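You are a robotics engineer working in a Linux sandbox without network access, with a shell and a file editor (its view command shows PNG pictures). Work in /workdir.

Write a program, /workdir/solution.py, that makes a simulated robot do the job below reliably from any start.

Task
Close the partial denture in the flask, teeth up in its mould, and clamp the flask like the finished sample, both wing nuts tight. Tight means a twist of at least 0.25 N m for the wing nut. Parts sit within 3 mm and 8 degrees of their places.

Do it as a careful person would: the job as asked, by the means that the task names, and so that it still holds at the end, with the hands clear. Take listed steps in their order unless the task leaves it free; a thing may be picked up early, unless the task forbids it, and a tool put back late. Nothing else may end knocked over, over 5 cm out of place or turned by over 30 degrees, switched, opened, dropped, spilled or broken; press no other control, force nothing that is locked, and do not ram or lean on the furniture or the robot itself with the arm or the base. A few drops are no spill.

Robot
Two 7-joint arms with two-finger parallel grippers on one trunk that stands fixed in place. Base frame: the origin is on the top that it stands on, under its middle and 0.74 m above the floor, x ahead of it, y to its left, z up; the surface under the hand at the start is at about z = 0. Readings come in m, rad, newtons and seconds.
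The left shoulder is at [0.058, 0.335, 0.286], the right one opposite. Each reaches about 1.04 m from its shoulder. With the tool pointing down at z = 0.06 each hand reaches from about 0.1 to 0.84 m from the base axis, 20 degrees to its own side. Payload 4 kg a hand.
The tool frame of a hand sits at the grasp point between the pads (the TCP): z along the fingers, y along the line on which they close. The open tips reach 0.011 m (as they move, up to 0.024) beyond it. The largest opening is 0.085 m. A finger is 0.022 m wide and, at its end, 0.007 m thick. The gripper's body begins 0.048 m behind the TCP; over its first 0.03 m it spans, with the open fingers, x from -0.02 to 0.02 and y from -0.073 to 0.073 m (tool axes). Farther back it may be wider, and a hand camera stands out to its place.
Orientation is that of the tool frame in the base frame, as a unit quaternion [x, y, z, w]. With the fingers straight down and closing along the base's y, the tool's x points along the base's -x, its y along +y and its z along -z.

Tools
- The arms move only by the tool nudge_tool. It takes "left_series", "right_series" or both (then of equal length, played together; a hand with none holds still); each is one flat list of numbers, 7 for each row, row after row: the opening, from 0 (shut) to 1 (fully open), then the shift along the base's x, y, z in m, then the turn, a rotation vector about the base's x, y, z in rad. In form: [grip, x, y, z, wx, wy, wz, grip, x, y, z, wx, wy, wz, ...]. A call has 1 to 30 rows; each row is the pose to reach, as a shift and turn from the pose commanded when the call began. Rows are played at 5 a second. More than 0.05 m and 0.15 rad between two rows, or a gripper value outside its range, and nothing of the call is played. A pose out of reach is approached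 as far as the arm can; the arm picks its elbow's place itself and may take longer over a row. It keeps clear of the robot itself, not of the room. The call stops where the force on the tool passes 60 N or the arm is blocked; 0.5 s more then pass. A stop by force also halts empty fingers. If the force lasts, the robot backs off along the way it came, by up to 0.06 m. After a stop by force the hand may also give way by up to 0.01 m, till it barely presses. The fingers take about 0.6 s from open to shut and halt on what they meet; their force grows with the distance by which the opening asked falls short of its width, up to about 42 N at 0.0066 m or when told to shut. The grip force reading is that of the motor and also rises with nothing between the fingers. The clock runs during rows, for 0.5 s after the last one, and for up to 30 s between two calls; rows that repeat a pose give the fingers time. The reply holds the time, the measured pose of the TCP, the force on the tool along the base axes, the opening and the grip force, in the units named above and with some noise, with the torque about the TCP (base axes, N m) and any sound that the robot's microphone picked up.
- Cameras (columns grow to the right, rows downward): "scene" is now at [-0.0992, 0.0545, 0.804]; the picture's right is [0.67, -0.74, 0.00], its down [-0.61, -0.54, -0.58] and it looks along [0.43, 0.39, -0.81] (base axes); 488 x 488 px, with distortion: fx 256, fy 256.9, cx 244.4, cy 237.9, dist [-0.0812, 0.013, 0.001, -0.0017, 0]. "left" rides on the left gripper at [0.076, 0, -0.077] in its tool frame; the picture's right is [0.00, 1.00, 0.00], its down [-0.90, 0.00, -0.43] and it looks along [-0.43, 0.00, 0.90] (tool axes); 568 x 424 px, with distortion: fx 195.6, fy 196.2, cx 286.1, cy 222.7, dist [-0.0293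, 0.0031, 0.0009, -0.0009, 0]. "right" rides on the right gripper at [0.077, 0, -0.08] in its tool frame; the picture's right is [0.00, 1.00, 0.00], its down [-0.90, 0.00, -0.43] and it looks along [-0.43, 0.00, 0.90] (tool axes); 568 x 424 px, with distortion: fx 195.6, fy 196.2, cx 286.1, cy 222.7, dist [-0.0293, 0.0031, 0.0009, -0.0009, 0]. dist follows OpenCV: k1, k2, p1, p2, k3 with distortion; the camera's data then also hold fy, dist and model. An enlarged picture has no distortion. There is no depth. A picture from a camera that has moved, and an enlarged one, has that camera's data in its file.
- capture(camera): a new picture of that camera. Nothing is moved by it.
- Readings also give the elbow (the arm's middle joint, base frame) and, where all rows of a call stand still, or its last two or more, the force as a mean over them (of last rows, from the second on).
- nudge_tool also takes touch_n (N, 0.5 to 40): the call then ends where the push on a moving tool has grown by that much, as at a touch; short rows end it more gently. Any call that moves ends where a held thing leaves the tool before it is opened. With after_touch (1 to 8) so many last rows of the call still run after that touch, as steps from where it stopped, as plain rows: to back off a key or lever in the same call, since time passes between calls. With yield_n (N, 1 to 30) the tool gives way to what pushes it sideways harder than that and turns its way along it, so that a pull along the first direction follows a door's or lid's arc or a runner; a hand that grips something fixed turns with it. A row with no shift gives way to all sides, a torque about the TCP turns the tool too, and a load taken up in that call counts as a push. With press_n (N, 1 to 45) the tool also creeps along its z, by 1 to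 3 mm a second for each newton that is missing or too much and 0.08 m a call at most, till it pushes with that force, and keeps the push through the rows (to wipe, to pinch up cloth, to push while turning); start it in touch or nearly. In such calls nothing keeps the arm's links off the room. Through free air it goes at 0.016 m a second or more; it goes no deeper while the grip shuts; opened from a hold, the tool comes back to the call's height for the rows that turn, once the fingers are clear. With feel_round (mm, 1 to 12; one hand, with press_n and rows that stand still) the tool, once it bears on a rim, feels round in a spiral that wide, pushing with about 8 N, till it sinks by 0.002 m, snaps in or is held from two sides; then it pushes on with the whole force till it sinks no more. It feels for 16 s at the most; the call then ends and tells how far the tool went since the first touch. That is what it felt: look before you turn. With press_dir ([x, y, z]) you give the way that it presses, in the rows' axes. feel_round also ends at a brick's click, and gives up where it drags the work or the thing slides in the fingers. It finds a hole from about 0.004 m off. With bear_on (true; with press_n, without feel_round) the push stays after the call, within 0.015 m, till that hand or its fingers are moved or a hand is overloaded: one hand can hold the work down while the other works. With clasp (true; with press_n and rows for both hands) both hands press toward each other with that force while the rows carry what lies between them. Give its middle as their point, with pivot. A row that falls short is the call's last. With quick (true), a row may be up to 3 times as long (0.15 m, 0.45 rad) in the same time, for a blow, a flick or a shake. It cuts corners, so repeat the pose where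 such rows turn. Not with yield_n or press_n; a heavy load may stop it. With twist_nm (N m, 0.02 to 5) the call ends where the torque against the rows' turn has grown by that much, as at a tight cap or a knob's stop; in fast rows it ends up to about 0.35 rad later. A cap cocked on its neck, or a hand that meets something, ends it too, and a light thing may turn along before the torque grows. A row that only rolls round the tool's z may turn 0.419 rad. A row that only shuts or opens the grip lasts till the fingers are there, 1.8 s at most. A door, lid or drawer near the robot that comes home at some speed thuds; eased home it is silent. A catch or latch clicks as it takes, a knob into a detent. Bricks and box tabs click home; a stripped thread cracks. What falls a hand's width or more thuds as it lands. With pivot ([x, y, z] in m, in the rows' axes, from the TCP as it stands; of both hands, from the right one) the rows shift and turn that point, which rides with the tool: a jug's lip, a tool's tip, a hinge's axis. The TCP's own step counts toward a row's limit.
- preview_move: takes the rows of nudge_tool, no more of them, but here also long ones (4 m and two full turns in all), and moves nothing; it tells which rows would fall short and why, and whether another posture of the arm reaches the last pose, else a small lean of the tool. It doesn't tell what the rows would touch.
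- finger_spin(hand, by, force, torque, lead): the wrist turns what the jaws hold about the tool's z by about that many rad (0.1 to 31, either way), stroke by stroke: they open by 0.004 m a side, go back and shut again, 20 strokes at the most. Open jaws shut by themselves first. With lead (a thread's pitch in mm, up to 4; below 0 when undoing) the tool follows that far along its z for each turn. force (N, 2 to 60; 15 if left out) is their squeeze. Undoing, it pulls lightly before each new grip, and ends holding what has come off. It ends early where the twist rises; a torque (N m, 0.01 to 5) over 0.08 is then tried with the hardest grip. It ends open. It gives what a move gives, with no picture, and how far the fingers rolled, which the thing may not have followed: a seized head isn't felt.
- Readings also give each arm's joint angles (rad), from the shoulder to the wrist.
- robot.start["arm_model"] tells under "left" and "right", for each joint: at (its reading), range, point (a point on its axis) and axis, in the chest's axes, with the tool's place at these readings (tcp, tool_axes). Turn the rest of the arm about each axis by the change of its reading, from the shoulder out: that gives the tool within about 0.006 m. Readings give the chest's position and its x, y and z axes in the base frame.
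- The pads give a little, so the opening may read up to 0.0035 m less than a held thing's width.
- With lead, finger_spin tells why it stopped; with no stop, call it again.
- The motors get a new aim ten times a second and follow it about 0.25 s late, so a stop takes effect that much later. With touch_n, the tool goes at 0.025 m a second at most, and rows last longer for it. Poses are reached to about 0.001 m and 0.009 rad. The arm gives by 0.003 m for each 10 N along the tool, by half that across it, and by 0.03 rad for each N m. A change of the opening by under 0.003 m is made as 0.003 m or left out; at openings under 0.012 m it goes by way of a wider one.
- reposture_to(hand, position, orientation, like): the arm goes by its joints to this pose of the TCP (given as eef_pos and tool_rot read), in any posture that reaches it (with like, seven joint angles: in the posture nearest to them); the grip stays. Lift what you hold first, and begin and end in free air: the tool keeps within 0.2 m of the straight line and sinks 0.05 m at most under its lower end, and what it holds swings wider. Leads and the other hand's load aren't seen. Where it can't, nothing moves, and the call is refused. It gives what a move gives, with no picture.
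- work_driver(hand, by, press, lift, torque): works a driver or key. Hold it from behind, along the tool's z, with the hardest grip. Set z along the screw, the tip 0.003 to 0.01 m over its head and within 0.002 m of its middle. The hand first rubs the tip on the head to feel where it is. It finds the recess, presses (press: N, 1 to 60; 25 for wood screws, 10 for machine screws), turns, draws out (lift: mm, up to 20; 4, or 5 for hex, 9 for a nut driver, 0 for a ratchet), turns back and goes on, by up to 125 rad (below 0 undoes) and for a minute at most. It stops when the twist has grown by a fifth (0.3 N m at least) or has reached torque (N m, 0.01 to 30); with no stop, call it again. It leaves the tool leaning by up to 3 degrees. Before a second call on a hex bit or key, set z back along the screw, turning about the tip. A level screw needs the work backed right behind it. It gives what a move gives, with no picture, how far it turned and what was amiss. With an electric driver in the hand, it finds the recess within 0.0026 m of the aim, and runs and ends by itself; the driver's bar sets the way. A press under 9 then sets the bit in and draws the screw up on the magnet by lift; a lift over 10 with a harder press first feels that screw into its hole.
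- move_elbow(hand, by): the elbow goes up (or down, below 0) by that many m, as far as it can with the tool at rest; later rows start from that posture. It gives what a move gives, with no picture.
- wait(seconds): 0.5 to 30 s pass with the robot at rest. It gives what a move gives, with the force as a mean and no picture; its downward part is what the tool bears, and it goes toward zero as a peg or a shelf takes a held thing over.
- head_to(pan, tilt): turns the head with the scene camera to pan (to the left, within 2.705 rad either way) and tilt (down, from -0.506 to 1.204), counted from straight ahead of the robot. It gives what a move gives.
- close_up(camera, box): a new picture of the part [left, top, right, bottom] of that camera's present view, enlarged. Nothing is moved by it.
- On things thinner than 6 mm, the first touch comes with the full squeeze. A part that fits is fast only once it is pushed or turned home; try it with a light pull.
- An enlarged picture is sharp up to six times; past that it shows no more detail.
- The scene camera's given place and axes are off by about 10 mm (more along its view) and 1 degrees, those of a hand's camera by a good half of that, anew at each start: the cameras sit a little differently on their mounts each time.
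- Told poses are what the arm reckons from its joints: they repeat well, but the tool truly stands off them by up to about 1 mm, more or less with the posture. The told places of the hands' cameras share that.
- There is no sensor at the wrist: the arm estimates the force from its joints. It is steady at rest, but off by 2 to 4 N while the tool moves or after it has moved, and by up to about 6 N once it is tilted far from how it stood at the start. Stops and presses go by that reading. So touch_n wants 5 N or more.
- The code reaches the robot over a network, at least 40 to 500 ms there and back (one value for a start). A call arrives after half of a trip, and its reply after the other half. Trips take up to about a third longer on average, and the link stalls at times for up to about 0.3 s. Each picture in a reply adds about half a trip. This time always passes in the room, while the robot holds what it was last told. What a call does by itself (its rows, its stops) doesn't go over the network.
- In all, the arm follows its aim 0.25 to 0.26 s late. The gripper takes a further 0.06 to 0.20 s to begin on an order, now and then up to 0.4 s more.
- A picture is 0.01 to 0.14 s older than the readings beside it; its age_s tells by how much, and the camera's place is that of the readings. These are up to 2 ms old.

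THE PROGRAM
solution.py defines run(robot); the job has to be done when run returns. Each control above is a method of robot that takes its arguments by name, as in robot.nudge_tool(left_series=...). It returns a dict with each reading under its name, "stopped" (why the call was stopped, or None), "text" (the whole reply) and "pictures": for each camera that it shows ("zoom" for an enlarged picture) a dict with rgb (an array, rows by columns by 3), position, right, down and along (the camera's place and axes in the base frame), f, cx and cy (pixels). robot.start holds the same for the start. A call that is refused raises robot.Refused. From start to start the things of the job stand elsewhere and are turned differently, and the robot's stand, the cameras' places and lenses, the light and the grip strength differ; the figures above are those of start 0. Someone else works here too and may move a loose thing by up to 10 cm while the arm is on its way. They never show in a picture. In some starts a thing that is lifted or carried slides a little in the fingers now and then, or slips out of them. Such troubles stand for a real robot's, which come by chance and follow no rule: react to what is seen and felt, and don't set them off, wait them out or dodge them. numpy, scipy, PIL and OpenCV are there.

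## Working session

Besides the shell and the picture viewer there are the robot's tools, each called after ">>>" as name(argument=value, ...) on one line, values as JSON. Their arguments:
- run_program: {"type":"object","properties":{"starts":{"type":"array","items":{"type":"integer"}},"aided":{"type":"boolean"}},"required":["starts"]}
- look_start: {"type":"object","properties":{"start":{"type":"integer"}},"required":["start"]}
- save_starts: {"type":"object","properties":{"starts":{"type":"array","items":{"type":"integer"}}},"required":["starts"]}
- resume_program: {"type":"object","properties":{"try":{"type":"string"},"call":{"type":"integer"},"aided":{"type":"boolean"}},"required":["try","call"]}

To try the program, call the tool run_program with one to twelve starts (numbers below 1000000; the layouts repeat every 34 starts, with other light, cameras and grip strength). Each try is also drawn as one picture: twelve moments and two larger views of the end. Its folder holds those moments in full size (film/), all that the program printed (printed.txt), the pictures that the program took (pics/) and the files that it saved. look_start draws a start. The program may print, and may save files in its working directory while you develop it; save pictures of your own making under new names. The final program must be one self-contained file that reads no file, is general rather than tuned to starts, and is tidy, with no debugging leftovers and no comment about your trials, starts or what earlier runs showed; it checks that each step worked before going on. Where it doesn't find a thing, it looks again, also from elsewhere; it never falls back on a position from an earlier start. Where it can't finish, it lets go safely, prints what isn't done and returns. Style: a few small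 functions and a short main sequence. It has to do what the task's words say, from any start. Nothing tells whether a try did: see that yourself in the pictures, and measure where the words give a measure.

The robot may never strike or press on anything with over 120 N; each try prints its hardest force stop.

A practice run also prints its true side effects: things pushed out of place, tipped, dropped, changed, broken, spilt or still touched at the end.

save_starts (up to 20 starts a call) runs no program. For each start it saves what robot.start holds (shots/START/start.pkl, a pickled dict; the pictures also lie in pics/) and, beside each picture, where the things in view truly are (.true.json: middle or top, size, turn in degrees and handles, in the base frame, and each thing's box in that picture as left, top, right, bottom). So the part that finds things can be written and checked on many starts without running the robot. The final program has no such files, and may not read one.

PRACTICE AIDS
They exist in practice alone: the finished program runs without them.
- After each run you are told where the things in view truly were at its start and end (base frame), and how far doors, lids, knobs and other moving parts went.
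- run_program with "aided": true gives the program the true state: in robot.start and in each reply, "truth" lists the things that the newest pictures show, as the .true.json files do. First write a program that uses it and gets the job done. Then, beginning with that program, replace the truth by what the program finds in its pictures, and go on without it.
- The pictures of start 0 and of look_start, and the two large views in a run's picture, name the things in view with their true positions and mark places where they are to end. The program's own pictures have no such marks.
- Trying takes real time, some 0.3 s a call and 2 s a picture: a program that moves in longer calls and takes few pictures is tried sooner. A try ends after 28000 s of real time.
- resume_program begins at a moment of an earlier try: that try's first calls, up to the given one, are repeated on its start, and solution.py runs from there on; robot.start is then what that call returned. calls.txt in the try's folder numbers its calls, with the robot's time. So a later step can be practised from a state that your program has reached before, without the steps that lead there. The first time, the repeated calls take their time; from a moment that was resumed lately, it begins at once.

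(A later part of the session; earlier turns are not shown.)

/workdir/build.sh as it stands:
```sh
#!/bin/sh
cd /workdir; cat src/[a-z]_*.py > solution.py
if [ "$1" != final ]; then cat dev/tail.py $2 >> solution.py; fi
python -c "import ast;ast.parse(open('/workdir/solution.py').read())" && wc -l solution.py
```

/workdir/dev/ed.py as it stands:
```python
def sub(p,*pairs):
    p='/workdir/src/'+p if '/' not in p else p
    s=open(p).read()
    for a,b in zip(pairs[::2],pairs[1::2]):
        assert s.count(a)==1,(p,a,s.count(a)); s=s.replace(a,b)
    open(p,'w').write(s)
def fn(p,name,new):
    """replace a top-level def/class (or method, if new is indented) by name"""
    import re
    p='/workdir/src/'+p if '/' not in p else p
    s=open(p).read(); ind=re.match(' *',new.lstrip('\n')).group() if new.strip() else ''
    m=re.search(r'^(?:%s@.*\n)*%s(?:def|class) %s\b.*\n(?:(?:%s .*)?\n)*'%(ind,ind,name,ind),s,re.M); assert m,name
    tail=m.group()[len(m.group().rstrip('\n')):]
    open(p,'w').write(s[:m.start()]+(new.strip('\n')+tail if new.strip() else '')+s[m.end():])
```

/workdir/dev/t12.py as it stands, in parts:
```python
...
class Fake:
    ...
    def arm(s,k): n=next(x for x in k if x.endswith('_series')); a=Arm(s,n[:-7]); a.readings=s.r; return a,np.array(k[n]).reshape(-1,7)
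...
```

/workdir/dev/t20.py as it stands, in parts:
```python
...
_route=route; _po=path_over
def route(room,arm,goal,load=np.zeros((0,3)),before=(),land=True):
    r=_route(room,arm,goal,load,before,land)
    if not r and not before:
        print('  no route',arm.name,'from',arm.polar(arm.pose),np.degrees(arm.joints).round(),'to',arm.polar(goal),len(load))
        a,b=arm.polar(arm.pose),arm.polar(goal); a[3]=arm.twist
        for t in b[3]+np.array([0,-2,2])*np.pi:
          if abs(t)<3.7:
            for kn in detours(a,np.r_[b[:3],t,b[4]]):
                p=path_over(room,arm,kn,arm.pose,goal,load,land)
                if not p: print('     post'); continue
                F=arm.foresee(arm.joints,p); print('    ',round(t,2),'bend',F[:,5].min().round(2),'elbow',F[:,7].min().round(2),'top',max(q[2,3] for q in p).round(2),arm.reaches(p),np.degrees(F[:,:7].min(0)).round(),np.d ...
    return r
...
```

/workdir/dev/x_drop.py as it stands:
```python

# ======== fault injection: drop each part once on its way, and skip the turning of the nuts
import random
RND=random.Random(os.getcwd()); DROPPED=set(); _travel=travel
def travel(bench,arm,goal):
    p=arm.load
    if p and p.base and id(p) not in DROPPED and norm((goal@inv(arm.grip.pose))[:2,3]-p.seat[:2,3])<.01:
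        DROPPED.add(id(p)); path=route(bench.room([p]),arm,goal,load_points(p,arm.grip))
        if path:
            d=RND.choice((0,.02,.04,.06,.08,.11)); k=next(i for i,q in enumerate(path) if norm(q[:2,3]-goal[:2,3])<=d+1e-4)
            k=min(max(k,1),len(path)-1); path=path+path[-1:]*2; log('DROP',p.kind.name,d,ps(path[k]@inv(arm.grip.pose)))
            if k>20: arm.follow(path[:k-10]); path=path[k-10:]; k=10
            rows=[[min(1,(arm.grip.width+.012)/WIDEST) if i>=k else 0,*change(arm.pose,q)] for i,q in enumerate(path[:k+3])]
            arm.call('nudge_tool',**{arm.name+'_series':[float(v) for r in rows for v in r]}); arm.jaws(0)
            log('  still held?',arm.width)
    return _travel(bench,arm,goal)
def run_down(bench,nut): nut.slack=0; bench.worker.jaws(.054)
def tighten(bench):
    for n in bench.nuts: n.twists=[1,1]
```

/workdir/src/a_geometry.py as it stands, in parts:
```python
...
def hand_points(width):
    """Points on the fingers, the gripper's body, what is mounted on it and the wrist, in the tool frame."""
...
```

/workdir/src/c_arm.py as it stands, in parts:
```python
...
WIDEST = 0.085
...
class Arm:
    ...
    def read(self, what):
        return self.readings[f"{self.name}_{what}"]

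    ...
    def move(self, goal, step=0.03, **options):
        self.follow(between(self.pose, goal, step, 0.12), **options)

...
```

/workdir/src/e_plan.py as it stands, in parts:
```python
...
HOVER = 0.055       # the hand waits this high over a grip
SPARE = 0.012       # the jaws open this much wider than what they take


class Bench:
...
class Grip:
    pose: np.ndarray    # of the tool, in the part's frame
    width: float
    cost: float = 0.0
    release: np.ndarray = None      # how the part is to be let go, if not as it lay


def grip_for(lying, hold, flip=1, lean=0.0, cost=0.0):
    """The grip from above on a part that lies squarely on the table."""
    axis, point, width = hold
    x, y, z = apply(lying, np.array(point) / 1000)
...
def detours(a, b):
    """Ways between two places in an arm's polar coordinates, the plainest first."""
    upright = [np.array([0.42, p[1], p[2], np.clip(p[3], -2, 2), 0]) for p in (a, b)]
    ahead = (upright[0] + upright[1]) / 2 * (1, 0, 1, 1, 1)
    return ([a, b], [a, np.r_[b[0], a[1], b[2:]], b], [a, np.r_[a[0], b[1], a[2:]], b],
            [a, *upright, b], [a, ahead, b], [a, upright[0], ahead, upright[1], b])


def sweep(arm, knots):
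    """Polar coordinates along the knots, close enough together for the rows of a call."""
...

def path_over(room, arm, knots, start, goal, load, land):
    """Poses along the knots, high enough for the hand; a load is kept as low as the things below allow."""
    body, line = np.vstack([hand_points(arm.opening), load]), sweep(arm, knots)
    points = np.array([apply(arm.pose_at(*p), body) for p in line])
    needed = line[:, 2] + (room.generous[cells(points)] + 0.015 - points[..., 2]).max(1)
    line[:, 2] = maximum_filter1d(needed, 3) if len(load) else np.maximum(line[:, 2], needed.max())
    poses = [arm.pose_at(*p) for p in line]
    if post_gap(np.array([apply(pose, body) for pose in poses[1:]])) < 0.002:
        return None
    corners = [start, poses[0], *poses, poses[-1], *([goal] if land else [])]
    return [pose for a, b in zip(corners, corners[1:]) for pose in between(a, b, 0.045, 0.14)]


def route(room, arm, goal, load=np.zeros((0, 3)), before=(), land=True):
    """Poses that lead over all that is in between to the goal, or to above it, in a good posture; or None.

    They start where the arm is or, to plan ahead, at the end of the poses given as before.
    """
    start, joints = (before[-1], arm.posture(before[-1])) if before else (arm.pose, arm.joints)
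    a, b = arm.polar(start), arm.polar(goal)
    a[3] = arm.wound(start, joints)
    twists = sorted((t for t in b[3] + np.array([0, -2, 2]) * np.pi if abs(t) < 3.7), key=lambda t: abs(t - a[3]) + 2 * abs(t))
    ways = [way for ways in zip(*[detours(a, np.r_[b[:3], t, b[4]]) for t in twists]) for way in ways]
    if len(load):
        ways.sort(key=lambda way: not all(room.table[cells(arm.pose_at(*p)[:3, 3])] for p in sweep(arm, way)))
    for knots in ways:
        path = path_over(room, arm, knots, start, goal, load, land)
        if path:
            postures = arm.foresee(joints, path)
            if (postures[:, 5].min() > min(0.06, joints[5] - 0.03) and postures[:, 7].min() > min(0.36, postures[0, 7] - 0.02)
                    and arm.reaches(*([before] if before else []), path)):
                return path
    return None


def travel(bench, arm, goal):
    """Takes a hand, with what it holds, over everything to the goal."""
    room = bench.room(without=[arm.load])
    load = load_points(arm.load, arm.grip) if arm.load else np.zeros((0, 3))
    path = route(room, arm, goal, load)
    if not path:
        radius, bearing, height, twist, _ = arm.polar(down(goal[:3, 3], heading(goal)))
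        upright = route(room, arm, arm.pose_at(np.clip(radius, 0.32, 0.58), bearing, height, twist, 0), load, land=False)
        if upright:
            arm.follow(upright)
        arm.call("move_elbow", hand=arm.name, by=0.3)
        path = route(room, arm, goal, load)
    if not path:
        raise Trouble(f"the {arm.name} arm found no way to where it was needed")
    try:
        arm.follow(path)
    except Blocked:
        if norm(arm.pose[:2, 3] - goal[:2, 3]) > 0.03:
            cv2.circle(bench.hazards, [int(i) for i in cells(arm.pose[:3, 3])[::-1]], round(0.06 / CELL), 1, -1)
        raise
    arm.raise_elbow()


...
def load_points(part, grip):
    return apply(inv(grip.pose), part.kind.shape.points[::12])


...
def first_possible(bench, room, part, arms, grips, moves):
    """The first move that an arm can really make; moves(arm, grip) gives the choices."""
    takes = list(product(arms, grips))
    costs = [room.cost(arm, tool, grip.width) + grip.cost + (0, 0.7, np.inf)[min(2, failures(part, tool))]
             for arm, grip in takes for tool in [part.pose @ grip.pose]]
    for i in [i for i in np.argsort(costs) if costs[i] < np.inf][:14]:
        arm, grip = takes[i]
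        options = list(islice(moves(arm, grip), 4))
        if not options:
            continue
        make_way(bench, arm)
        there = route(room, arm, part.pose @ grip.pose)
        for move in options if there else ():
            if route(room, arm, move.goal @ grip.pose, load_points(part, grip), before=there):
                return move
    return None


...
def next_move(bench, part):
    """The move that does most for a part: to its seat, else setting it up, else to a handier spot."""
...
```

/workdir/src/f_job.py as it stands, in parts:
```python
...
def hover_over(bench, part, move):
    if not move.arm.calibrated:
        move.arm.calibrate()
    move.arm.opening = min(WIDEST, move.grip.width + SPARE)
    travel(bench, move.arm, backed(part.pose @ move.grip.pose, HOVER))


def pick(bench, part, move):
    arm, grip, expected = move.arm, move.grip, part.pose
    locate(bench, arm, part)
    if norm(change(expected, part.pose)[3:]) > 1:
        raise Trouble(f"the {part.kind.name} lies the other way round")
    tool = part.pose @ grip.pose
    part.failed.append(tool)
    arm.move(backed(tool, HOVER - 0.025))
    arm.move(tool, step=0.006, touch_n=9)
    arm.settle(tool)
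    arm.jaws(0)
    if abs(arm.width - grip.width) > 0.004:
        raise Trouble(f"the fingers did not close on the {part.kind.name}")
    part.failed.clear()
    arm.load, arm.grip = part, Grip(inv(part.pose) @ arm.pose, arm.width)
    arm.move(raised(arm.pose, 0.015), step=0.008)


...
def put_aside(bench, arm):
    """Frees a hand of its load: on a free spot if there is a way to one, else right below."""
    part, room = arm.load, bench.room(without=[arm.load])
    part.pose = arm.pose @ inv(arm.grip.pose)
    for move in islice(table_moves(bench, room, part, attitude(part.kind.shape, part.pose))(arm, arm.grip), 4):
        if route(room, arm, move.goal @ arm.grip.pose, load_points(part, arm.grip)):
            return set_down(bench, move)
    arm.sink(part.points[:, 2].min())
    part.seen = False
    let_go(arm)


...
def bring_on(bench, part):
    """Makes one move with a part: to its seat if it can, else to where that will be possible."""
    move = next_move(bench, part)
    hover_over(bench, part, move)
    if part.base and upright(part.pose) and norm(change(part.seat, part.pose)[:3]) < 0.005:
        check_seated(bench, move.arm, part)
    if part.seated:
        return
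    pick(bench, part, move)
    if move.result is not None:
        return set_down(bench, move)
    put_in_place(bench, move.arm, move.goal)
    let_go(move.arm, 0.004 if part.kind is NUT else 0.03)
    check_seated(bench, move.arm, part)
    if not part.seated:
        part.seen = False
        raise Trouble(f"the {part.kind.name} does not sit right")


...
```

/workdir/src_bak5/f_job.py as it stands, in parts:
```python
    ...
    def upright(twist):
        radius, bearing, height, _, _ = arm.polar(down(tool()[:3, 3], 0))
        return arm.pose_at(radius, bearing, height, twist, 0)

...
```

```bash
cd /workdir && python - <<'E'
exec(open('dev/ed.py').read())
sub('e_plan.py',
'''    return ([a, b], [a, np.r_[b[0], a[1], b[2:]], b], [a, np.r_[a[0], b[1], a[2:]], b],
            [a, *upright, b], [a, ahead, b], [a, upright[0], ahead, upright[1], b])
''','''    return ([a, b], [a, np.r_[b[0], a[1], b[2:]], b], [a, np.r_[a[0], b[1], a[2:]], b],
            [a, *upright, b], [a, ahead, b], [a, upright[0], ahead, upright[1], b],
            [a, np.r_[0.58, a[1:]], np.r_[0.58, b[1:]], b])
''',
'''def path_over(room, arm, knots, start, goal, load, land):
    """Poses along the knots, high enough for the hand; a load is kept as low as the things below allow."""
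    body, line = np.vstack([hand_points(arm.opening), load]), sweep(arm, knots)
''','''def path_over(room, arm, knots, start, goal, width, load, land):
    """Poses along the knots, high enough for the hand; a load is kept as low as the things below allow."""
    body, line = np.vstack([hand_points(round(width, 3)), load]), sweep(arm, knots)
''',
'''def route(room, arm, goal, load=np.zeros((0, 3)), before=(), land=True):''','''def route(room, arm, goal, width, load=NO_LOAD, before=(), land=True):''',
'''        path = path_over(room, arm, knots, start, goal, load, land)''','''        path = path_over(room, arm, knots, start, goal, width, load, land)''',
'''    load = load_points(arm.load, arm.grip) if arm.load else np.zeros((0, 3))
    path = route(room, arm, goal, load)
''','''    hand = (arm.grip.width, load_points(arm.load, arm.grip)) if arm.load else (arm.opening,)
    path = route(room, arm, goal, *hand)
''',
'''height, twist, 0), load, land=False)''','''height, twist, 0), *hand, land=False)''',
'''        path = route(room, arm, goal, load)
    if not path:
        raise''','''        path = route(room, arm, goal, *hand)
    if not path:
        raise''',
'''        there = route(room, arm, part.pose @ grip.pose)''','''        there = route(room, arm, part.pose @ grip.pose, grip.opening)''',
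'''move.goal @ grip.pose, load_points(part, grip), before=there)''','''move.goal @ grip.pose, grip.width, load_points(part, grip), before=there)''',
'''    release: np.ndarray = None      # how the part is to be let go, if not as it lay
''','''    release: np.ndarray = None      # how the part is to be let go, if not as it lay

    @property
    def opening(self):
        return min(WIDEST, self.width + SPARE)
''',
'''SPARE = 0.012       # the jaws open this much wider than what they take
''','''SPARE = 0.012       # the jaws open this much wider than what they take
NO_LOAD = np.zeros((0, 3))
''')
sub('f_job.py','''    move.arm.opening = min(WIDEST, move.grip.width + SPARE)
''','''    move.arm.opening = move.grip.opening
''','''move.goal @ arm.grip.pose, load_points(part, arm.grip)):''','''move.goal @ arm.grip.pose, arm.grip.width, load_points(part, arm.grip)):''',
'''    part.failed.append(tool)
''','',
'''    move = next_move(bench, part)
''','''    move = next_move(bench, part)
    part.failed.append(part.pose @ move.grip.pose)      # until it is in the fingers
''')
s=open('dev/x_drop.py').read().replace("arm,goal,load_points","arm,goal,arm.grip.width,load_points"); open('dev/x_drop.py','w').write(s)
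s=open('dev/t20.py').read().replace("goal,load","goal,width,load"); open('dev/t20.py','w').write(s)
E
python dev/t20.py 8 23 2>&1 | grep -v "^     post" | cut -c1-220 | head -60; grep -h "  at " runs/0[23]*/log.txt | awk '{print $(NF-2)}' | tr -d '].' | sed 's/.*\[//' | awk '{v=$1<0?-$1:$1; if(v>165) print v}' | sort -n | uniq -c | tail
```

```text
[[-175. -126. -175.    2. -175. -117. -175.]
 [ 175.  126.  175.  145.  175.  117.  175.]]
clamp right [ 0.27 -0.78  0.08 -1.09 -0.35] [ 0.42 -0.61  0.08 -0.61 -0.35]
lower flask half left [ 0.52 -1.62  0.02  1.51 -0.  ] [ 0.46 -1.    0.02 -2.67 -0.  ]
   limit! [  57.   43.   -0.  103.    0.   34. -207.]
   limit! [  57.   39.   -0.  102.    0.   39. -207.]
  no route left from [ 0.46 -1.    0.06 -2.67 -0.  ] [  57.   39.   -0.  102.    0.   39. -207.] to [ 0.35  0.94  0.33  1.57 -0.  ] 0
     1.57 bend 0.8 elbow 0.63 top 0.33 False [ -26.    6.   -0.   77.   -4.   46. -207.] [ 57.  34.  32. 100.   0.  82. -86.]
     1.57 bend 0.8 elbow 0.63 top 0.33 False [ -22.    6.  -18.   77.   -4.   46. -207.] [ 57.  34.  37. 100.   3.  82. -85.]
     1.57 bend 0.8 elbow 0.63 top 0.33 False [ -34.    6.   -0.   77.  -16.   46. -207.] [ 57.  34.  42. 100.   0.  84. -87.]
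     1.57 bend 0.8 elbow 0.63 top 0.33 False [ -34.    6.  -17.   77.   -7.   46. -207.] [ 57.  34.  27. 100.   5.  82. -82.]
     1.57 bend 0.8 elbow 0.63 top 0.33 False [ -29.    6.   -0.   77.   -3.   46. -207.] [ 57.  34.  28. 100.   0.  82. -86.]
     1.57 bend 0.8 elbow 0.63 top 0.33 False [ -34.    6.  -17.   77.   -7.   46. -207.] [ 57.  34.  27. 100.   5.  82. -82.]
     1.57 bend 0.8 elbow 0.61 top 0.33 False [ -53.    6.   -0.   46.   -2.   46. -207.] [ 57.  39.   4. 100.   0.  95. -89.]
  no route left from [ 0.46 -1.    0.06 -2.67 -0.  ] [  57.   39.   -0.  102.    0.   39. -207.] to [ 0.35  0.94  0.33  1.57 -0.  ] 0
     1.57 bend 0.8 elbow 0.63 top 0.33 False [ -26.    6.   -0.   77.   -4.   46. -207.] [ 57.  34.  32. 100.   0.  82. -86.]
     1.57 bend 0.8 elbow 0.63 top 0.33 False [ -22.    6.  -18.   77.   -4.   46. -207.] [ 57.  34.  37. 100.   3.  82. -85.]
     1.57 bend 0.8 elbow 0.63 top 0.33 False [ -34.    6.   -0.   77.  -16.   46. -207.] [ 57.  34.  42. 100.   0.  84. -87.]
     1.57 bend 0.8 elbow 0.63 top 0.33 False [ -34.    6.  -17.   77.   -7.   46. -207.] [ 57.  34.  27. 100.   5.  82. -82.]
     1.57 bend 0.8 elbow 0.63 top 0.33 False [ -29.    6.   -0.   77.   -3.   46. -207.] [ 57.  34.  28. 100.   0.  82. -86.]
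     1.57 bend 0.8 elbow 0.63 top 0.33 False [ -34.    6.  -17.   77.   -7.   46. -207.] [ 57.  34.  27. 100.   5.  82. -82.]
     1.57 bend 0.8 elbow 0.61 top 0.33 False [ -53.    6.   -0.   46.   -2.   46. -207.] [ 57.  39.   4. 100.   0.  95. -89.]
  no route left from [ 0.46 -1.    0.06 -2.67 -0.  ] [  57.   39.   -0.  102.    0.   39. -207.] to [ 0.35  0.94  0.33  1.57 -0.  ] 0
     1.57 bend 0.8 elbow 0.63 top 0.33 False [ -26.    6.   -0.   77.   -4.   46. -207.] [ 57.  34.  32. 100.   0.  82. -86.]
     1.57 bend 0.8 elbow 0.63 top 0.33 False [ -22.    6.  -18.   77.   -4.   46. -207.] [ 57.  34.  37. 100.   3.  82. -85.]
     1.57 bend 0.8 elbow 0.63 top 0.33 False [ -34.    6.   -0.   77.  -16.   46. -207.] [ 57.  34.  42. 100.   0.  84. -87.]
     1.57 bend 0.8 elbow 0.63 top 0.33 False [ -34.    6.  -17.   77.   -7.   46. -207.] [ 57.  34.  27. 100.   5.  82. -82.]
     1.57 bend 0.8 elbow 0.63 top 0.33 False [ -29.    6.   -0.   77.   -3.   46. -207.] [ 57.  34.  28. 100.   0.  82. -86.]
     1.57 bend 0.8 elbow 0.63 top 0.33 False [ -34.    6.  -17.   77.   -7.   46. -207.] [ 57.  34.  27. 100.   5.  82. -82.]
     1.57 bend 0.8 elbow 0.61 top 0.33 False [ -53.    6.   -0.   46.   -2.   46. -207.] [ 57.  39.   4. 100.   0.  95. -89.]
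the left arm found no way to where it was needed
[[-175. -126. -175.    2. -175. -117. -175.]
 [ 175.  126.  175.  145.  175.  117.  175.]]
clamp left [ 0.54 -1.5   0.08  1.08 -0.  ] [ 0.51 -1.29  0.08 -0.63 -0.  ]
lower flask half left [ 0.26 -1.34  0.03  1.46 -0.  ] [ 0.54 -1.2   0.04  0.85 -0.  ]
denture left [ 0.53 -1.81  0.03 -2.27 -0.35] [ 0.53 -1.17  0.03 -0.57 -0.35]
denture left [ 0.44 -1.03  0.03 -0.71 -0.  ] [ 0.54 -1.21  0.06  0.86 -0.  ]
flask ring right [ 0.26 -0.08  0.03  0.03 -0.35] [ 0.49  0.71  0.03 -1.06 -0.35]
flask ring left [ 0.4  -0.85  0.03  0.51 -0.  ] [ 0.54 -1.2   0.06  0.85 -0.  ]
flask lid right [ 0.53  1.33  0.02 -1.49 -0.35] [ 0.59  1.08  0.02  0.49 -0.35]
flask lid left [ 0.37 -0.73  0.03  0.73 -0.  ] [ 0.54 -1.2   0.08  0.85 -0.  ]
pressure bar left [ 0.36 -1.08  0.03 -0.89 -0.  ] [ 0.54 -1.2   0.09  0.85 -0.  ]
wing nut left [ 0.61 -1.28  0.03 -0.64 -0.  ] [ 0.43 -1.17  0.03 -1.1  -0.  ]
wing nut right [ 0.42  0.96  0.03 -0.09 -0.35] [0.59 0.73 0.03 2.24 0.87]
wing nut left [ 0.3  -0.85  0.03 -0.9  -0.  ] [ 0.51 -1.29  0.11 -0.63 -0.  ]
  no route left from [ 0.35  0.94  0.33  1.57 -0.  ] [  2.   9.  66.  98.  -8.  79. -79.] to [ 0.55 -1.67  0.03 -0.6  -0.  ] 0
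  no route left from [ 0.35  0.94  0.33  1.57 -0.  ] [  2.   9.  66.  98.  -8.  79. -79.] to [ 0.48 -1.57  0.03 -0.7   0.26] 0
wing nut left [ 0.46 -1.53  0.03  2.41 -0.35] [ 0.44 -1.23  0.03 -1.04 -0.35]
wing nut right [ 0.5   0.95  0.03 -0.08 -0.35] [0.59 0.73 0.03 2.24 0.87]
  no route right from [ 0.5   0.95  0.04 -0.08 -0.35] [ 36.  51. -30.  93.  22.  63. -25.] to [0.59 0.73 0.04 2.24 0.87] 229
     2.24 bend 0.95 elbow 0.32 top 0.18 True [ 13.  44. -74.  72.  22.  54. -25.] [ 36.  87. -31.  93.  33.  78.  99.]
     2.24 bend 0.83 elbow 0.3 top 0.06 True [ 13.  51. -78.  72.  22.  48. -25.] [ 36.  89. -31.  93.  42.  80.  96.]
     2.24 bend 1.05 elbow 0.33 top 0.22 True [ 13.  37. -71.  70.  15.  60. -24.] [ 36.  85. -31.  92.  29.  83. 101.]
     2.24 bend 0.64 elbow 0.32 top 0.15 True [  2.  37. -72.  72.  22.  36. -33.] [ 36.  86. -28. 110.  45.  77. 100.]
     2.24 bend 1.07 elbow 0.35 top 0.23 True [-26.  24. -65.  73.  13.  61. -24.] [ 36.  82. -32.  97.  21.  80. 105.]
     2.24 bend 0.76 elbow 0.34 top 0.23 True [-27.  24. -67.  73.  16.  44. -29.] [ 36.  83. -30. 108.  39.  76. 104.]
     2.24 bend 1.05 elbow 0.33 top 0.23 True [ 13.  47. -71.  61.  19.  60. -25.] [ 39.  85. -30.  93.  29.  86. 101.]
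wing nut left [ 0.3  -0.85  0.03 -0.9  -0.  ] [ 0.58 -1.13  0.11 -0.79 -0.  ]
      1 167
```

```bash
cd /workdir && python - <<'E'
exec(open('dev/ed.py').read())
sub('e_plan.py','''    twists = sorted((t for t in b[3] + np.array([0, -2, 2]) * np.pi if abs(t) < 3.7), key=lambda t: abs(t - a[3]) + 2 * abs(t))
''','''    twists = [twist for twist in (b[3], b[3] - np.copysign(2 * np.pi, b[3])) if abs(twist) < 3.7]
''')
E
python dev/t12.py 8 20 23 | cut -c1-400; ./build.sh dev
```

```text
8 r 10 58 0.36 lamp:r w8 l-20 t-62>-35 d13; half:l w78 l-0 t87>-153 d31;  lid:l w56 l15 t-70>4 d15; UP:r w40 l-20 t2>107 d28;  nut:r w40 l-0 t87>63 d12; UP:r w40 l-20 t-103>-122 d20
20 l 17 100 0.38 lamp:l w8 l-20 t103>-93 d26; half:r w78 l-0 t66>7 d29; UP:r w40 l-40 t-24>8 d67;  nut:r w18 l-40 t21>-58 d54; UP:l w40 l-20 t-44>114 d52
23 l 20 78 0.37 lamp:l w8 l-0 t62>-36 d14; ture:l w10 l-20 t-130>-33 d36; ring:r w56 l-20 t2>-61 d39;  lid:r w78 l-20 t-85>28 d29;  nut:l w40 l-0 t-36>-63 d19; UP:r w40 l-20 t-5>128 d19;  nut:l w40 l-20 t138>-59 d31; UP:r w40 l-20 t-5>128 d12
1856 solution.py
```

>>> run_program(starts=[8,13,17,23,27,30,31,33,2,43,59,54], aided=true)

```text
start 8: the program ran to its end; ended at 980 s after 675 calls; force stops 0; side effects: none; picture: runs/034_start8/film.png
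truly, at the start (base frame, m): flask clamp middle [0.226, -0.392, 0.047], turned -17.0 degrees; lower flask half middle [0.036, -0.192, 0.016], turned -96.0 degrees; partial denture middle [0.241, -0.573, 0.008], turned 138.0 degrees; flask ring middle [0.325, -0.275, 0.012], turned 66.0 degrees; flask lid middle [0.199, -0.237, 0.008], turned 42.0 degrees; pressure bar middle [0.247, -0.133, 0.005], turned -43.0 degrees; wing nut middle [0.348, -0.608, 0.009], turned 49.0 degrees; wing nut middle [0.417, -0.387, 0.009], turned -13.0 degrees; sample sign middle [0.517, -0.077, 0.081], turned -45.0 degrees; finished sample middle [0.436, -0.158, 0.049], turned -30.0 degrees; gauze box middle [0.697, -0.208, 0.03], turned -54.0 degrees; pumice tub middle [0.315, 0.16, 0.05], turned -25.0 degrees
truly, at the end (base frame, m): flask clamp middle [0.317, -0.489, 0.047], turned 25.0 degrees; lower flask half middle [0.316, -0.488, 0.028], turned -155.0 degrees; flask ring middle [0.316, -0.488, 0.046], turned 25.0 degrees; flask lid middle [0.316, -0.488, 0.059], turned -155.0 degrees; pressure bar middle [0.317, -0.489, 0.072], turned 25.0 degrees; wing nut middle [0.369, -0.464, 0.087], turned 73.0 degrees; wing nut middle [0.264, -0.513, 0.087], turned -114.0 degrees; mask box middle [0.262, 0.488, 0.04], turned 139.0 degrees
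truly, parts that move: teal box inner wall turns from 90 (shut) to 0 (open) degrees: -0 at the start, -0 to -0 on the way, -0 at the end; teal box wall top turns from 90 (shut) to 0 (open) degrees: -0 at the start, -0 to -0 on the way, -0 at the end; teal box front wall turns from 90 (shut) to 0 (open) degrees: -0 at the start, -0 to -0 on the way, -0 at the end
Trouble: the lower flask half is not where it was
Trouble: the right hand was held up on its way
The denture is closed in the flask, and both wing nuts are tight.

start 13: the program ran to its end; ended at 1076 s after 700 calls; force stops 0; side effects: none; picture: runs/034_start13/film.png
truly, at the start (base frame, m): flask clamp middle [0.191, -0.438, 0.047], turned -149.0 degrees; lower flask half middle [0.344, -0.32, 0.016], turned -160.0 degrees; partial denture middle [0.221, -0.61, 0.008], turned 31.0 degrees; flask ring middle [0.289, -0.528, 0.012], turned 18.0 degrees; flask lid middle [0.116, -0.217, 0.008], turned 135.0 degrees; pressure bar middle [0.21, -0.189, 0.005], turned -39.0 degrees; wing nut middle [0.367, -0.436, 0.009], turned -127.0 degrees; wing nut middle [0.396, -0.538, 0.009], turned -84.0 degrees; sample sign middle [0.482, -0.112, 0.081], turned -45.0 degrees; finished sample middle [0.4, -0.194, 0.049], turned -30.0 degrees; pumice tub middle [0.28, 0.124, 0.05], turned -25.0 degrees; gauze box middle [0.662, -0.243, 0.03], turned -54.0 degrees
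truly, at the end (base frame, m): flask clamp middle [0.471, -0.395, 0.047], turned 125.0 degrees; lower flask half middle [0.47, -0.395, 0.028], turned 125.0 degrees; partial denture middle [0.47, -0.395, 0.037], turned 124.0 degrees; flask ring middle [0.471, -0.395, 0.046], turned -55.0 degrees; flask lid middle [0.471, -0.395, 0.059], turned -55.0 degrees; pressure bar middle [0.471, -0.395, 0.072], turned 125.0 degrees; wing nut middle [0.504, -0.443, 0.087], turned 156.0 degrees; wing nut middle [0.437, -0.348, 0.087], turned 165.0 degrees; mask box middle [0.226, 0.453, 0.04], turned 139.0 degrees
truly, parts that move: teal box inner wall turns from 90 (shut) to 0 (open) degrees: -0 at the start, -0 to -0 on the way, -0 at the end; teal box wall top turns from 90 (shut) to 0 (open) degrees: -0 at the start, -0 to -0 on the way, -0 at the end; teal box front wall turns from 90 (shut) to 0 (open) degrees: -0 at the start, -0 to -0 on the way, -0 at the end
Trouble: the fingers did not close on the wing nut
Trouble: the wing nut is not where it was
Trouble: the pressure bar is not where it was
The denture is closed in the flask, and both wing nuts are tight.

start 17: the program ran to its end; ended at 1725 s after 1482 calls; force stops 0; side effects: none; picture: runs/034_start17/film.png
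truly, at the start (base frame, m): flask clamp middle [0.334, -0.379, 0.047], turned 60.0 degrees; lower flask half middle [0.007, -0.193, 0.016], turned 57.0 degrees; partial denture middle [0.254, -0.19, 0.008], turned -156.0 degrees; flask ring middle [0.433, -0.48, 0.012], turned 90.0 degrees; flask lid middle [0.309, -0.036, 0.008], turned 133.0 degrees; pressure bar middle [0.196, -0.258, 0.005], turned -59.0 degrees; wing nut middle [0.207, -0.517, 0.009], turned -109.0 degrees; wing nut middle [0.203, -0.418, 0.009], turned 100.0 degrees; sample sign middle [0.517, -0.077, 0.081], turned -45.0 degrees; finished sample middle [0.436, -0.158, 0.049], turned -30.0 degrees; pumice tub middle [0.315, 0.16, 0.05], turned -25.0 degrees
truly, at the end (base frame, m): flask clamp middle [0.334, -0.379, 0.047], turned 60.0 degrees; lower flask half middle [0.333, -0.379, 0.028], turned 60.0 degrees; partial denture middle [0.333, -0.378, 0.038], turned 60.0 degrees; flask ring middle [0.333, -0.378, 0.046], turned -120.0 degrees; flask lid middle [0.334, -0.378, 0.06], turned 60.0 degrees; pressure bar middle [0.196, -0.258, 0.005], turned -59.0 degrees; wing nut middle [0.207, -0.517, 0.009], turned -109.0 degrees; wing nut middle [0.203, -0.418, 0.009], turned 100.0 degrees; mask box middle [0.262, 0.488, 0.04], turned 139.0 degrees
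truly, parts that move: teal box right front ear turns from 90 (shut) to 0 (open) degrees: -0 at the start, -0 to -0 on the way, -0 at the end; teal box inner wall turns from 90 (shut) to 0 (open) degrees: -0 at the start, -0 to -0 on the way, -0 at the end
Trouble: the flask ring is not where it was
Trouble: not found: clamp
Trouble: not found: clamp
Trouble: not found: clamp
Trouble: not found: clamp
Trouble: not found: clamp
Trouble: not found: clamp
Trouble: not found: clamp
Stopped, as not found: clamp. Not done: the flask lid is not in its place; the pressure bar is not in its place; the wing nut is not in its place; the wing nut is not in its place

start 23: the program ran to its end; ended at 1206 s after 950 calls; force stops 0; side effects: none; picture: runs/034_start23/film.png
truly, at the start (base frame, m): flask clamp middle [0.12, -0.156, 0.047], turned 66.0 degrees; lower flask half middle [0.119, 0.077, 0.016], turned -173.0 degrees; partial denture middle [-0.005, -0.269, 0.008], turned -54.0 degrees; flask ring middle [0.206, -0.345, 0.012], turned 177.0 degrees; flask lid middle [0.078, 0.207, 0.008], turned -99.0 degrees; pressure bar middle [0.228, 0.014, 0.005], turned -113.0 degrees; wing nut middle [0.23, -0.26, 0.009], turned 160.0 degrees; wing nut middle [0.009, -0.211, 0.009], turned -40.0 degrees; sample sign middle [0.511, -0.12, 0.081], turned -90.0 degrees; finished sample middle [0.396, -0.12, 0.049], turned -75.0 degrees; gauze box middle [0.546, -0.34, 0.03], turned -99.0 degrees; pumice tub middle [0.536, 0.19, 0.05], turned -70.0 degrees
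truly, at the end (base frame, m): flask clamp middle [0.249, -0.134, 0.047], turned -35.0 degrees; lower flask half middle [0.248, -0.133, 0.028], turned 145.0 degrees; flask ring middle [0.249, -0.133, 0.046], turned 145.0 degrees; flask lid middle [0.248, -0.133, 0.059], turned 146.0 degrees; pressure bar middle [0.248, -0.134, 0.072], turned -35.0 degrees; wing nut middle [0.201, -0.101, 0.087], turned -168.0 degrees; wing nut middle [0.296, -0.167, 0.087], turned 178.0 degrees; folded yellow t-shirt middle [0.148, 0.505, 0.031], turned -89.0 degrees; folded yellow t-shirt middle [0.151, 0.509, 0.01], turned -91.0 degrees
Trouble: the wing nut is not where it was
Trouble: the fingers did not close on the wing nut
Trouble: the wing nut is not where it was
Trouble: the pressure bar is not where it was
Trouble: the left arm found no way to where it was needed
Trouble: the left arm found no way to where it was needed
Trouble: the left arm found no way to where it was needed
Trouble: the left arm found no way to where it was needed
Trouble: the left arm found no way to where it was needed
Trouble: the left arm found no way to where it was needed
Trouble: the left arm found no way to where it was needed
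Stopped, as the left arm found no way to where it was needed. Not done: the wing nuts are not both tight

start 27: the program ran to its end; ended at 405 s after 210 calls; force stops 0; side effects: none; picture: runs/034_start27/film.png
truly, at the start (base frame, m): flask clamp middle [0.159, -0.102, 0.047], turned -84.0 degrees; lower flask half middle [0.012, 0.12, 0.016], turned -127.0 degrees; partial denture middle [0.039, -0.074, 0.008], turned 96.0 degrees; flask ring middle [0.04, -0.217, 0.012], turned -19.0 degrees; flask lid middle [0.152, 0.04, 0.008], turned -146.0 degrees; pressure bar middle [0.272, 0.021, 0.005], turned -102.0 degrees; wing nut middle [0.271, -0.231, 0.009], turned 42.0 degrees; wing nut middle [0.241, -0.328, 0.009], turned 54.0 degrees; sample sign middle [0.511, -0.12, 0.081], turned -90.0 degrees; finished sample middle [0.396, -0.12, 0.049], turned -75.0 degrees; pumice tub middle [0.536, 0.19, 0.05], turned -70.0 degrees; gauze box middle [0.546, -0.34, 0.03], turned -99.0 degrees
truly, at the end (base frame, m): flask clamp middle [0.231, -0.114, 0.047], turned 159.0 degrees; lower flask half middle [0.231, -0.114, 0.028], turned 160.0 degrees; partial denture middle [0.233, -0.115, 0.04], turned 159.0 degrees; flask ring middle [0.04, -0.217, 0.012], turned -19.0 degrees; flask lid middle [0.152, 0.04, 0.008], turned -146.0 degrees; pressure bar middle [0.272, 0.021, 0.005], turned -102.0 degrees; wing nut middle [0.271, -0.231, 0.009], turned 42.0 degrees; wing nut middle [0.241, -0.328, 0.009], turned 54.0 degrees; folded yellow t-shirt middle [0.148, 0.505, 0.031], turned -89.0 degrees; folded yellow t-shirt middle [0.151, 0.509, 0.01], turned -91.0 degrees
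Trouble: the denture does not sit right
Trouble: no way was found to move the denture
Trouble: no way was found to move the denture
Trouble: no way was found to move the denture
Trouble: no way was found to move the denture
Trouble: no way was found to move the denture
Trouble: no way was found to move the denture
Trouble: no way was found to move the denture
Stopped, as no way was found to move the denture. Not done: the denture is not in its place; the flask ring is not in its place; the flask lid is not in its place; the pressure bar is not in its place; the wing nut is not in its place; the wing nut is not in its place

start 30: the program ran to its end; ended at 960 s after 636 calls; force stops 0; side effects: none; picture: runs/034_start30/film.png
truly, at the start (base frame, m): flask clamp middle [0.157, -0.154, 0.047], turned 7.0 degrees; lower flask half middle [0.054, 0.114, 0.016], turned -40.0 degrees; partial denture middle [0.283, -0.286, 0.008], turned -132.0 degrees; flask ring middle [-0.014, -0.151, 0.012], turned 90.0 degrees; flask lid middle [0.156, 0.0, 0.008], turned -110.0 degrees; pressure bar middle [0.294, 0.053, 0.005], turned -113.0 degrees; wing nut middle [0.278, -0.176, 0.009], turned 42.0 degrees; wing nut middle [0.139, -0.345, 0.009], turned -110.0 degrees; sample sign middle [0.511, -0.12, 0.081], turned -90.0 degrees; finished sample middle [0.396, -0.12, 0.049], turned -75.0 degrees; gauze box middle [0.546, -0.34, 0.03], turned -99.0 degrees; pumice tub middle [0.536, 0.19, 0.05], turned -70.0 degrees
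truly, at the end (base frame, m): flask clamp middle [0.344, 0.252, 0.047], turned 78.0 degrees; lower flask half middle [0.345, 0.252, 0.028], turned -102.0 degrees; partial denture middle [0.345, 0.252, 0.037], turned -101.0 degrees; flask ring middle [0.345, 0.253, 0.046], turned 78.0 degrees; flask lid middle [0.345, 0.253, 0.059], turned -102.0 degrees; pressure bar middle [0.345, 0.253, 0.072], turned -102.0 degrees; wing nut middle [0.332, 0.196, 0.087], turned -70.0 degrees; wing nut middle [0.356, 0.309, 0.087], turned 129.0 degrees; folded yellow t-shirt middle [0.148, 0.505, 0.031], turned -89.0 degrees; folded yellow t-shirt middle [0.151, 0.509, 0.01], turned -91.0 degrees
The denture is closed in the flask, and both wing nuts are tight.

start 31: the program ran to its end; ended at 1000 s after 760 calls; force stops 0; side effects: none; picture: runs/034_start31/film.png
truly, at the start (base frame, m): flask clamp middle [0.259, 0.503, 0.047], turned 94.0 degrees; lower flask half middle [0.378, 0.482, 0.016], turned 145.0 degrees; partial denture middle [0.2, 0.618, 0.008], turned -133.0 degrees; flask ring middle [0.126, 0.768, 0.012], turned 73.0 degrees; flask lid middle [0.335, 0.298, 0.008], turned -11.0 degrees; pressure bar middle [0.138, 0.403, 0.005], turned 95.0 degrees; wing nut middle [0.308, 0.703, 0.009], turned -89.0 degrees; wing nut middle [0.337, 0.627, 0.009], turned -108.0 degrees; folded yellow t-shirt middle [0.252, -0.105, 0.031], turned 91.0 degrees; finished sample middle [0.004, 0.52, 0.049], turned 105.0 degrees; folded yellow t-shirt middle [0.249, -0.109, 0.01], turned 89.0 degrees; sample sign middle [-0.111, 0.52, 0.081], turned 90.0 degrees
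truly, at the end (base frame, m): flask clamp middle [0.259, 0.503, 0.047], turned 94.0 degrees; lower flask half middle [0.378, 0.482, 0.016], turned 145.0 degrees; partial denture middle [0.2, 0.618, 0.008], turned -133.0 degrees; flask ring middle [0.126, 0.768, 0.012], turned 73.0 degrees; flask lid middle [0.335, 0.298, 0.008], turned -11.0 degrees; pressure bar middle [0.138, 0.403, 0.005], turned 95.0 degrees; wing nut middle [0.308, 0.703, 0.009], turned -89.0 degrees; wing nut middle [0.337, 0.627, 0.009], turned -108.0 degrees; finished sample middle [0.004, 0.52, 0.049], turned 105.0 degrees
truly, parts that move: teal box right back ear turns from 90 (shut) to 0 (open) degrees: 0 at the start, 0 to 0 on the way, 0 at the end; teal box right side turns from 90 (shut) to 0 (open) degrees: -0 at the start, -0 to -0 on the way, -0 at the end; teal box right lid wing turns from 90 (shut) to 0 (open) degrees: 0 at the start, 0 to 0 on the way, 0 at the end; teal box right front ear turns from 90 (shut) to 0 (open) degrees: -0 at the start, -0 to -0 on the way, -0 at the end
Trouble: not found: pressure bar
Trouble: not found: pressure bar
Trouble: not found: pressure bar
Stopped, as not found: pressure bar. Not done: the lower flask half is not in its place; the denture is not in its place; the flask ring is not in its place; the flask lid is not in its place; the pressure bar is not in its place; the wing nut is not in its place; the wing nut is not in its place

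start 33: the program ran to its end; ended at 365 s after 175 calls; force stops 0; side effects: none; picture: runs/034_start33/film.png
truly, at the start (base frame, m): flask clamp middle [0.484, 0.32, 0.047], turned 112.0 degrees; lower flask half middle [0.498, 0.496, 0.016], turned -163.0 degrees; partial denture middle [0.311, 0.638, 0.008], turned 11.0 degrees; flask ring middle [0.361, 0.524, 0.012], turned 3.0 degrees; flask lid middle [0.348, 0.339, 0.008], turned -80.0 degrees; pressure bar middle [0.236, 0.45, 0.005], turned 123.0 degrees; wing nut middle [0.404, 0.443, 0.009], turned 156.0 degrees; wing nut middle [0.222, 0.624, 0.009], turned -74.0 degrees; folded yellow t-shirt middle [0.352, -0.105, 0.031], turned 91.0 degrees; folded yellow t-shirt middle [0.349, -0.109, 0.01], turned 89.0 degrees; finished sample middle [0.104, 0.52, 0.049], turned 105.0 degrees
truly, at the end (base frame, m): flask clamp middle [0.484, 0.32, 0.047], turned 112.0 degrees; lower flask half middle [0.484, 0.32, 0.028], turned 112.0 degrees; partial denture middle [0.483, 0.324, 0.04], turned 111.0 degrees; flask ring middle [0.361, 0.524, 0.012], turned 3.0 degrees; flask lid middle [0.348, 0.339, 0.008], turned -80.0 degrees; pressure bar middle [0.236, 0.45, 0.005], turned 123.0 degrees; wing nut middle [0.404, 0.443, 0.009], turned 156.0 degrees; wing nut middle [0.222, 0.624, 0.009], turned -74.0 degrees; finished sample middle [0.104, 0.52, 0.049], turned 105.0 degrees; sample sign middle [-0.011, 0.52, 0.081], turned 90.0 degrees
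truly, parts that move: teal box right back ear turns from 90 (shut) to 0 (open) degrees: 0 at the start, 0 to 0 on the way, 0 at the end
Trouble: the lower flask half is not where it was
Trouble: the denture does not sit right
Trouble: no way was found to move the denture
Trouble: no way was found to move the denture
Trouble: no way was found to move the denture
Trouble: no way was found to move the denture
Trouble: no way was found to move the denture
Trouble: no way was found to move the denture
Trouble: no way was found to move the denture
Stopped, as no way was found to move the denture. Not done: the denture is not in its place; the flask ring is not in its place; the flask lid is not in its place; the pressure bar is not in its place; the wing nut is not in its place; the wing nut is not in its place

start 2: the program ran to its end; ended at 1100 s after 608 calls; force stops 0; side effects: none; picture: runs/034_start2/film.png
truly, at the start (base frame, m): flask clamp middle [0.449, 0.626, 0.047], turned 101.0 degrees; lower flask half middle [0.482, 0.28, 0.016], turned -41.0 degrees; partial denture middle [0.247, 0.594, 0.008], turned 112.0 degrees; flask ring middle [0.383, 0.404, 0.012], turned -125.0 degrees; flask lid middle [0.356, 0.295, 0.008], turned -29.0 degrees; pressure bar middle [0.241, 0.318, 0.005], turned 76.0 degrees; wing nut middle [0.385, 0.505, 0.009], turned -19.0 degrees; wing nut middle [0.47, 0.487, 0.009], turned -131.0 degrees; folded yellow t-shirt middle [0.352, -0.105, 0.031], turned 91.0 degrees; folded yellow t-shirt middle [0.349, -0.109, 0.01], turned 89.0 degrees; finished sample middle [0.104, 0.52, 0.049], turned 105.0 degrees
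truly, at the end (base frame, m): flask clamp middle [0.449, 0.626, 0.047], turned 100.0 degrees; lower flask half middle [0.45, 0.626, 0.028], turned 100.0 degrees; partial denture middle [0.45, 0.627, 0.037], turned 101.0 degrees; flask ring middle [0.45, 0.626, 0.046], turned -80.0 degrees; flask lid middle [0.451, 0.627, 0.059], turned 100.0 degrees; pressure bar middle [0.45, 0.627, 0.072], turned 100.0 degrees; wing nut middle [0.439, 0.683, 0.087], turned 130.0 degrees; wing nut middle [0.46, 0.569, 0.087], turned -55.0 degrees; finished sample middle [0.104, 0.52, 0.049], turned 105.0 degrees; sample sign middle [-0.011, 0.52, 0.081], turned 90.0 degrees; gauze box middle [-0.046, 0.74, 0.03], turned 81.0 degrees
Trouble: the fingers did not close on the pressure bar
Trouble: the pressure bar is not where it was
The denture is closed in the flask, and both wing nuts are tight.

start 43: the program ran to its end; ended at 549 s after 330 calls; force stops 0; side effects: none; picture: runs/034_start43/film.png
truly, at the start (base frame, m): flask clamp middle [0.423, -0.396, 0.047], turned 1.0 degrees; lower flask half middle [0.223, -0.029, 0.016], turned 103.0 degrees; partial denture middle [0.4, -0.629, 0.008], turned -155.0 degrees; flask ring middle [0.253, -0.435, 0.012], turned 36.0 degrees; flask lid middle [0.34, -0.261, 0.008], turned 130.0 degrees; pressure bar middle [0.141, -0.141, 0.005], turned -65.0 degrees; wing nut middle [0.309, -0.514, 0.009], turned -78.0 degrees; wing nut middle [0.178, -0.31, 0.009], turned 111.0 degrees; sample sign middle [0.517, -0.077, 0.081], turned -45.0 degrees; finished sample middle [0.436, -0.158, 0.049], turned -30.0 degrees; pumice tub middle [0.315, 0.16, 0.05], turned -25.0 degrees
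truly, at the end (base frame, m): flask clamp middle [0.423, -0.396, 0.047], turned 1.0 degrees; lower flask half middle [0.423, -0.396, 0.028], turned 0.0 degrees; partial denture middle [0.423, -0.395, 0.038], turned 0.0 degrees; flask ring middle [0.423, -0.396, 0.046], turned 180.0 degrees; flask lid middle [0.423, -0.396, 0.06], turned 180.0 degrees; pressure bar middle [0.297, -0.123, 0.005], turned -87.0 degrees; wing nut middle [0.309, -0.514, 0.009], turned -78.0 degrees; wing nut middle [0.178, -0.31, 0.009], turned 111.0 degrees; mask box middle [0.262, 0.488, 0.04], turned 139.0 degrees
Trouble: the lower flask half slipped out of the fingers
Trouble: the flask lid slipped out of the fingers
Trouble: the pressure bar slipped out of the fingers
Trouble: no way was found to move the pressure bar
Trouble: no way was found to move the pressure bar
Trouble: no way was found to move the pressure bar
Trouble: no way was found to move the pressure bar
Trouble: no way was found to move the pressure bar
Trouble: no way was found to move the pressure bar
Trouble: no way was found to move the pressure bar
Stopped, as no way was found to move the pressure bar. Not done: the pressure bar is not in its place; the wing nut is not in its place; the wing nut is not in its place

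start 59: the program ran to its end; ended at 1023 s after 599 calls; force stops 0; side effects: none; picture: runs/034_start59/film.png
truly, at the start (base frame, m): flask clamp middle [0.285, 0.562, 0.047], turned -7.0 degrees; lower flask half middle [0.233, 0.329, 0.016], turned -1.0 degrees; partial denture middle [0.162, 0.561, 0.008], turned -46.0 degrees; flask ring middle [0.084, 0.665, 0.012], turned 155.0 degrees; flask lid middle [0.235, 0.434, 0.008], turned 10.0 degrees; pressure bar middle [0.146, 0.357, 0.005], turned 86.0 degrees; wing nut middle [0.36, 0.683, 0.009], turned 126.0 degrees; wing nut middle [0.112, 0.554, 0.009], turned 100.0 degrees; folded yellow t-shirt middle [0.202, -0.055, 0.031], turned 91.0 degrees; folded yellow t-shirt middle [0.199, -0.059, 0.01], turned 89.0 degrees
truly, at the end (base frame, m): flask clamp middle [0.284, 0.559, 0.047], turned -9.0 degrees; lower flask half middle [0.283, 0.558, 0.028], turned -8.0 degrees; partial denture middle [0.283, 0.558, 0.037], turned -8.0 degrees; flask ring middle [0.282, 0.558, 0.046], turned -8.0 degrees; flask lid middle [0.282, 0.559, 0.059], turned -8.0 degrees; pressure bar middle [0.283, 0.559, 0.072], turned -9.0 degrees; wing nut middle [0.341, 0.55, 0.087], turned -154.0 degrees; wing nut middle [0.226, 0.567, 0.087], turned -150.0 degrees; finished sample middle [-0.046, 0.57, 0.049], turned 105.0 degrees
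The denture is closed in the flask, and both wing nuts are tight.

start 54: the program ran to its end; ended at 1751 s after 1311 calls; force stops 0; side effects: none; picture: runs/034_start54/film.png
truly, at the start (base frame, m): flask clamp middle [0.031, -0.16, 0.047], turned 114.0 degrees; lower flask half middle [0.036, 0.206, 0.016], turned 69.0 degrees; partial denture middle [0.114, 0.072, 0.008], turned -88.0 degrees; flask ring middle [0.183, -0.153, 0.012], turned -69.0 degrees; flask lid middle [0.176, -0.012, 0.008], turned 177.0 degrees; pressure bar middle [0.278, 0.046, 0.005], turned -113.0 degrees; wing nut middle [0.22, -0.308, 0.009], turned 41.0 degrees; wing nut middle [-0.043, -0.37, 0.009], turned -94.0 degrees; sample sign middle [0.511, -0.12, 0.081], turned -90.0 degrees; finished sample middle [0.396, -0.12, 0.049], turned -75.0 degrees; gauze box middle [0.546, -0.34, 0.03], turned -99.0 degrees; pumice tub middle [0.536, 0.19, 0.05], turned -70.0 degrees
truly, at the end (base frame, m): flask clamp middle [0.381, 0.008, 0.029], turned -28.0 degrees; lower flask half middle [0.036, 0.206, 0.016], turned 69.0 degrees; partial denture middle [0.114, 0.072, 0.008], turned -88.0 degrees; flask ring middle [0.183, -0.153, 0.012], turned -69.0 degrees; flask lid middle [0.176, -0.012, 0.008], turned 177.0 degrees; pressure bar middle [0.278, 0.046, 0.005], turned -113.0 degrees; wing nut middle [0.22, -0.308, 0.009], turned 41.0 degrees; wing nut middle [-0.043, -0.37, 0.009], turned -94.0 degrees; folded yellow t-shirt middle [0.148, 0.505, 0.031], turned -89.0 degrees; folded yellow t-shirt middle [0.151, 0.509, 0.01], turned -91.0 degrees
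Trouble: the clamp is not where it was
Trouble: the clamp slipped out of the fingers
Trouble: not found: clamp
Trouble: not found: clamp
Trouble: not found: clamp
Trouble: not found: clamp
Trouble: not found: clamp
Trouble: not found: clamp
Stopped, as not found: clamp. Not done: the lower flask half is not in its place; the denture is not in its place; the flask ring is not in its place; the flask lid is not in its place; the pressure bar is not in its place; the wing nut is not in its place; the wing nut is not in its place
```

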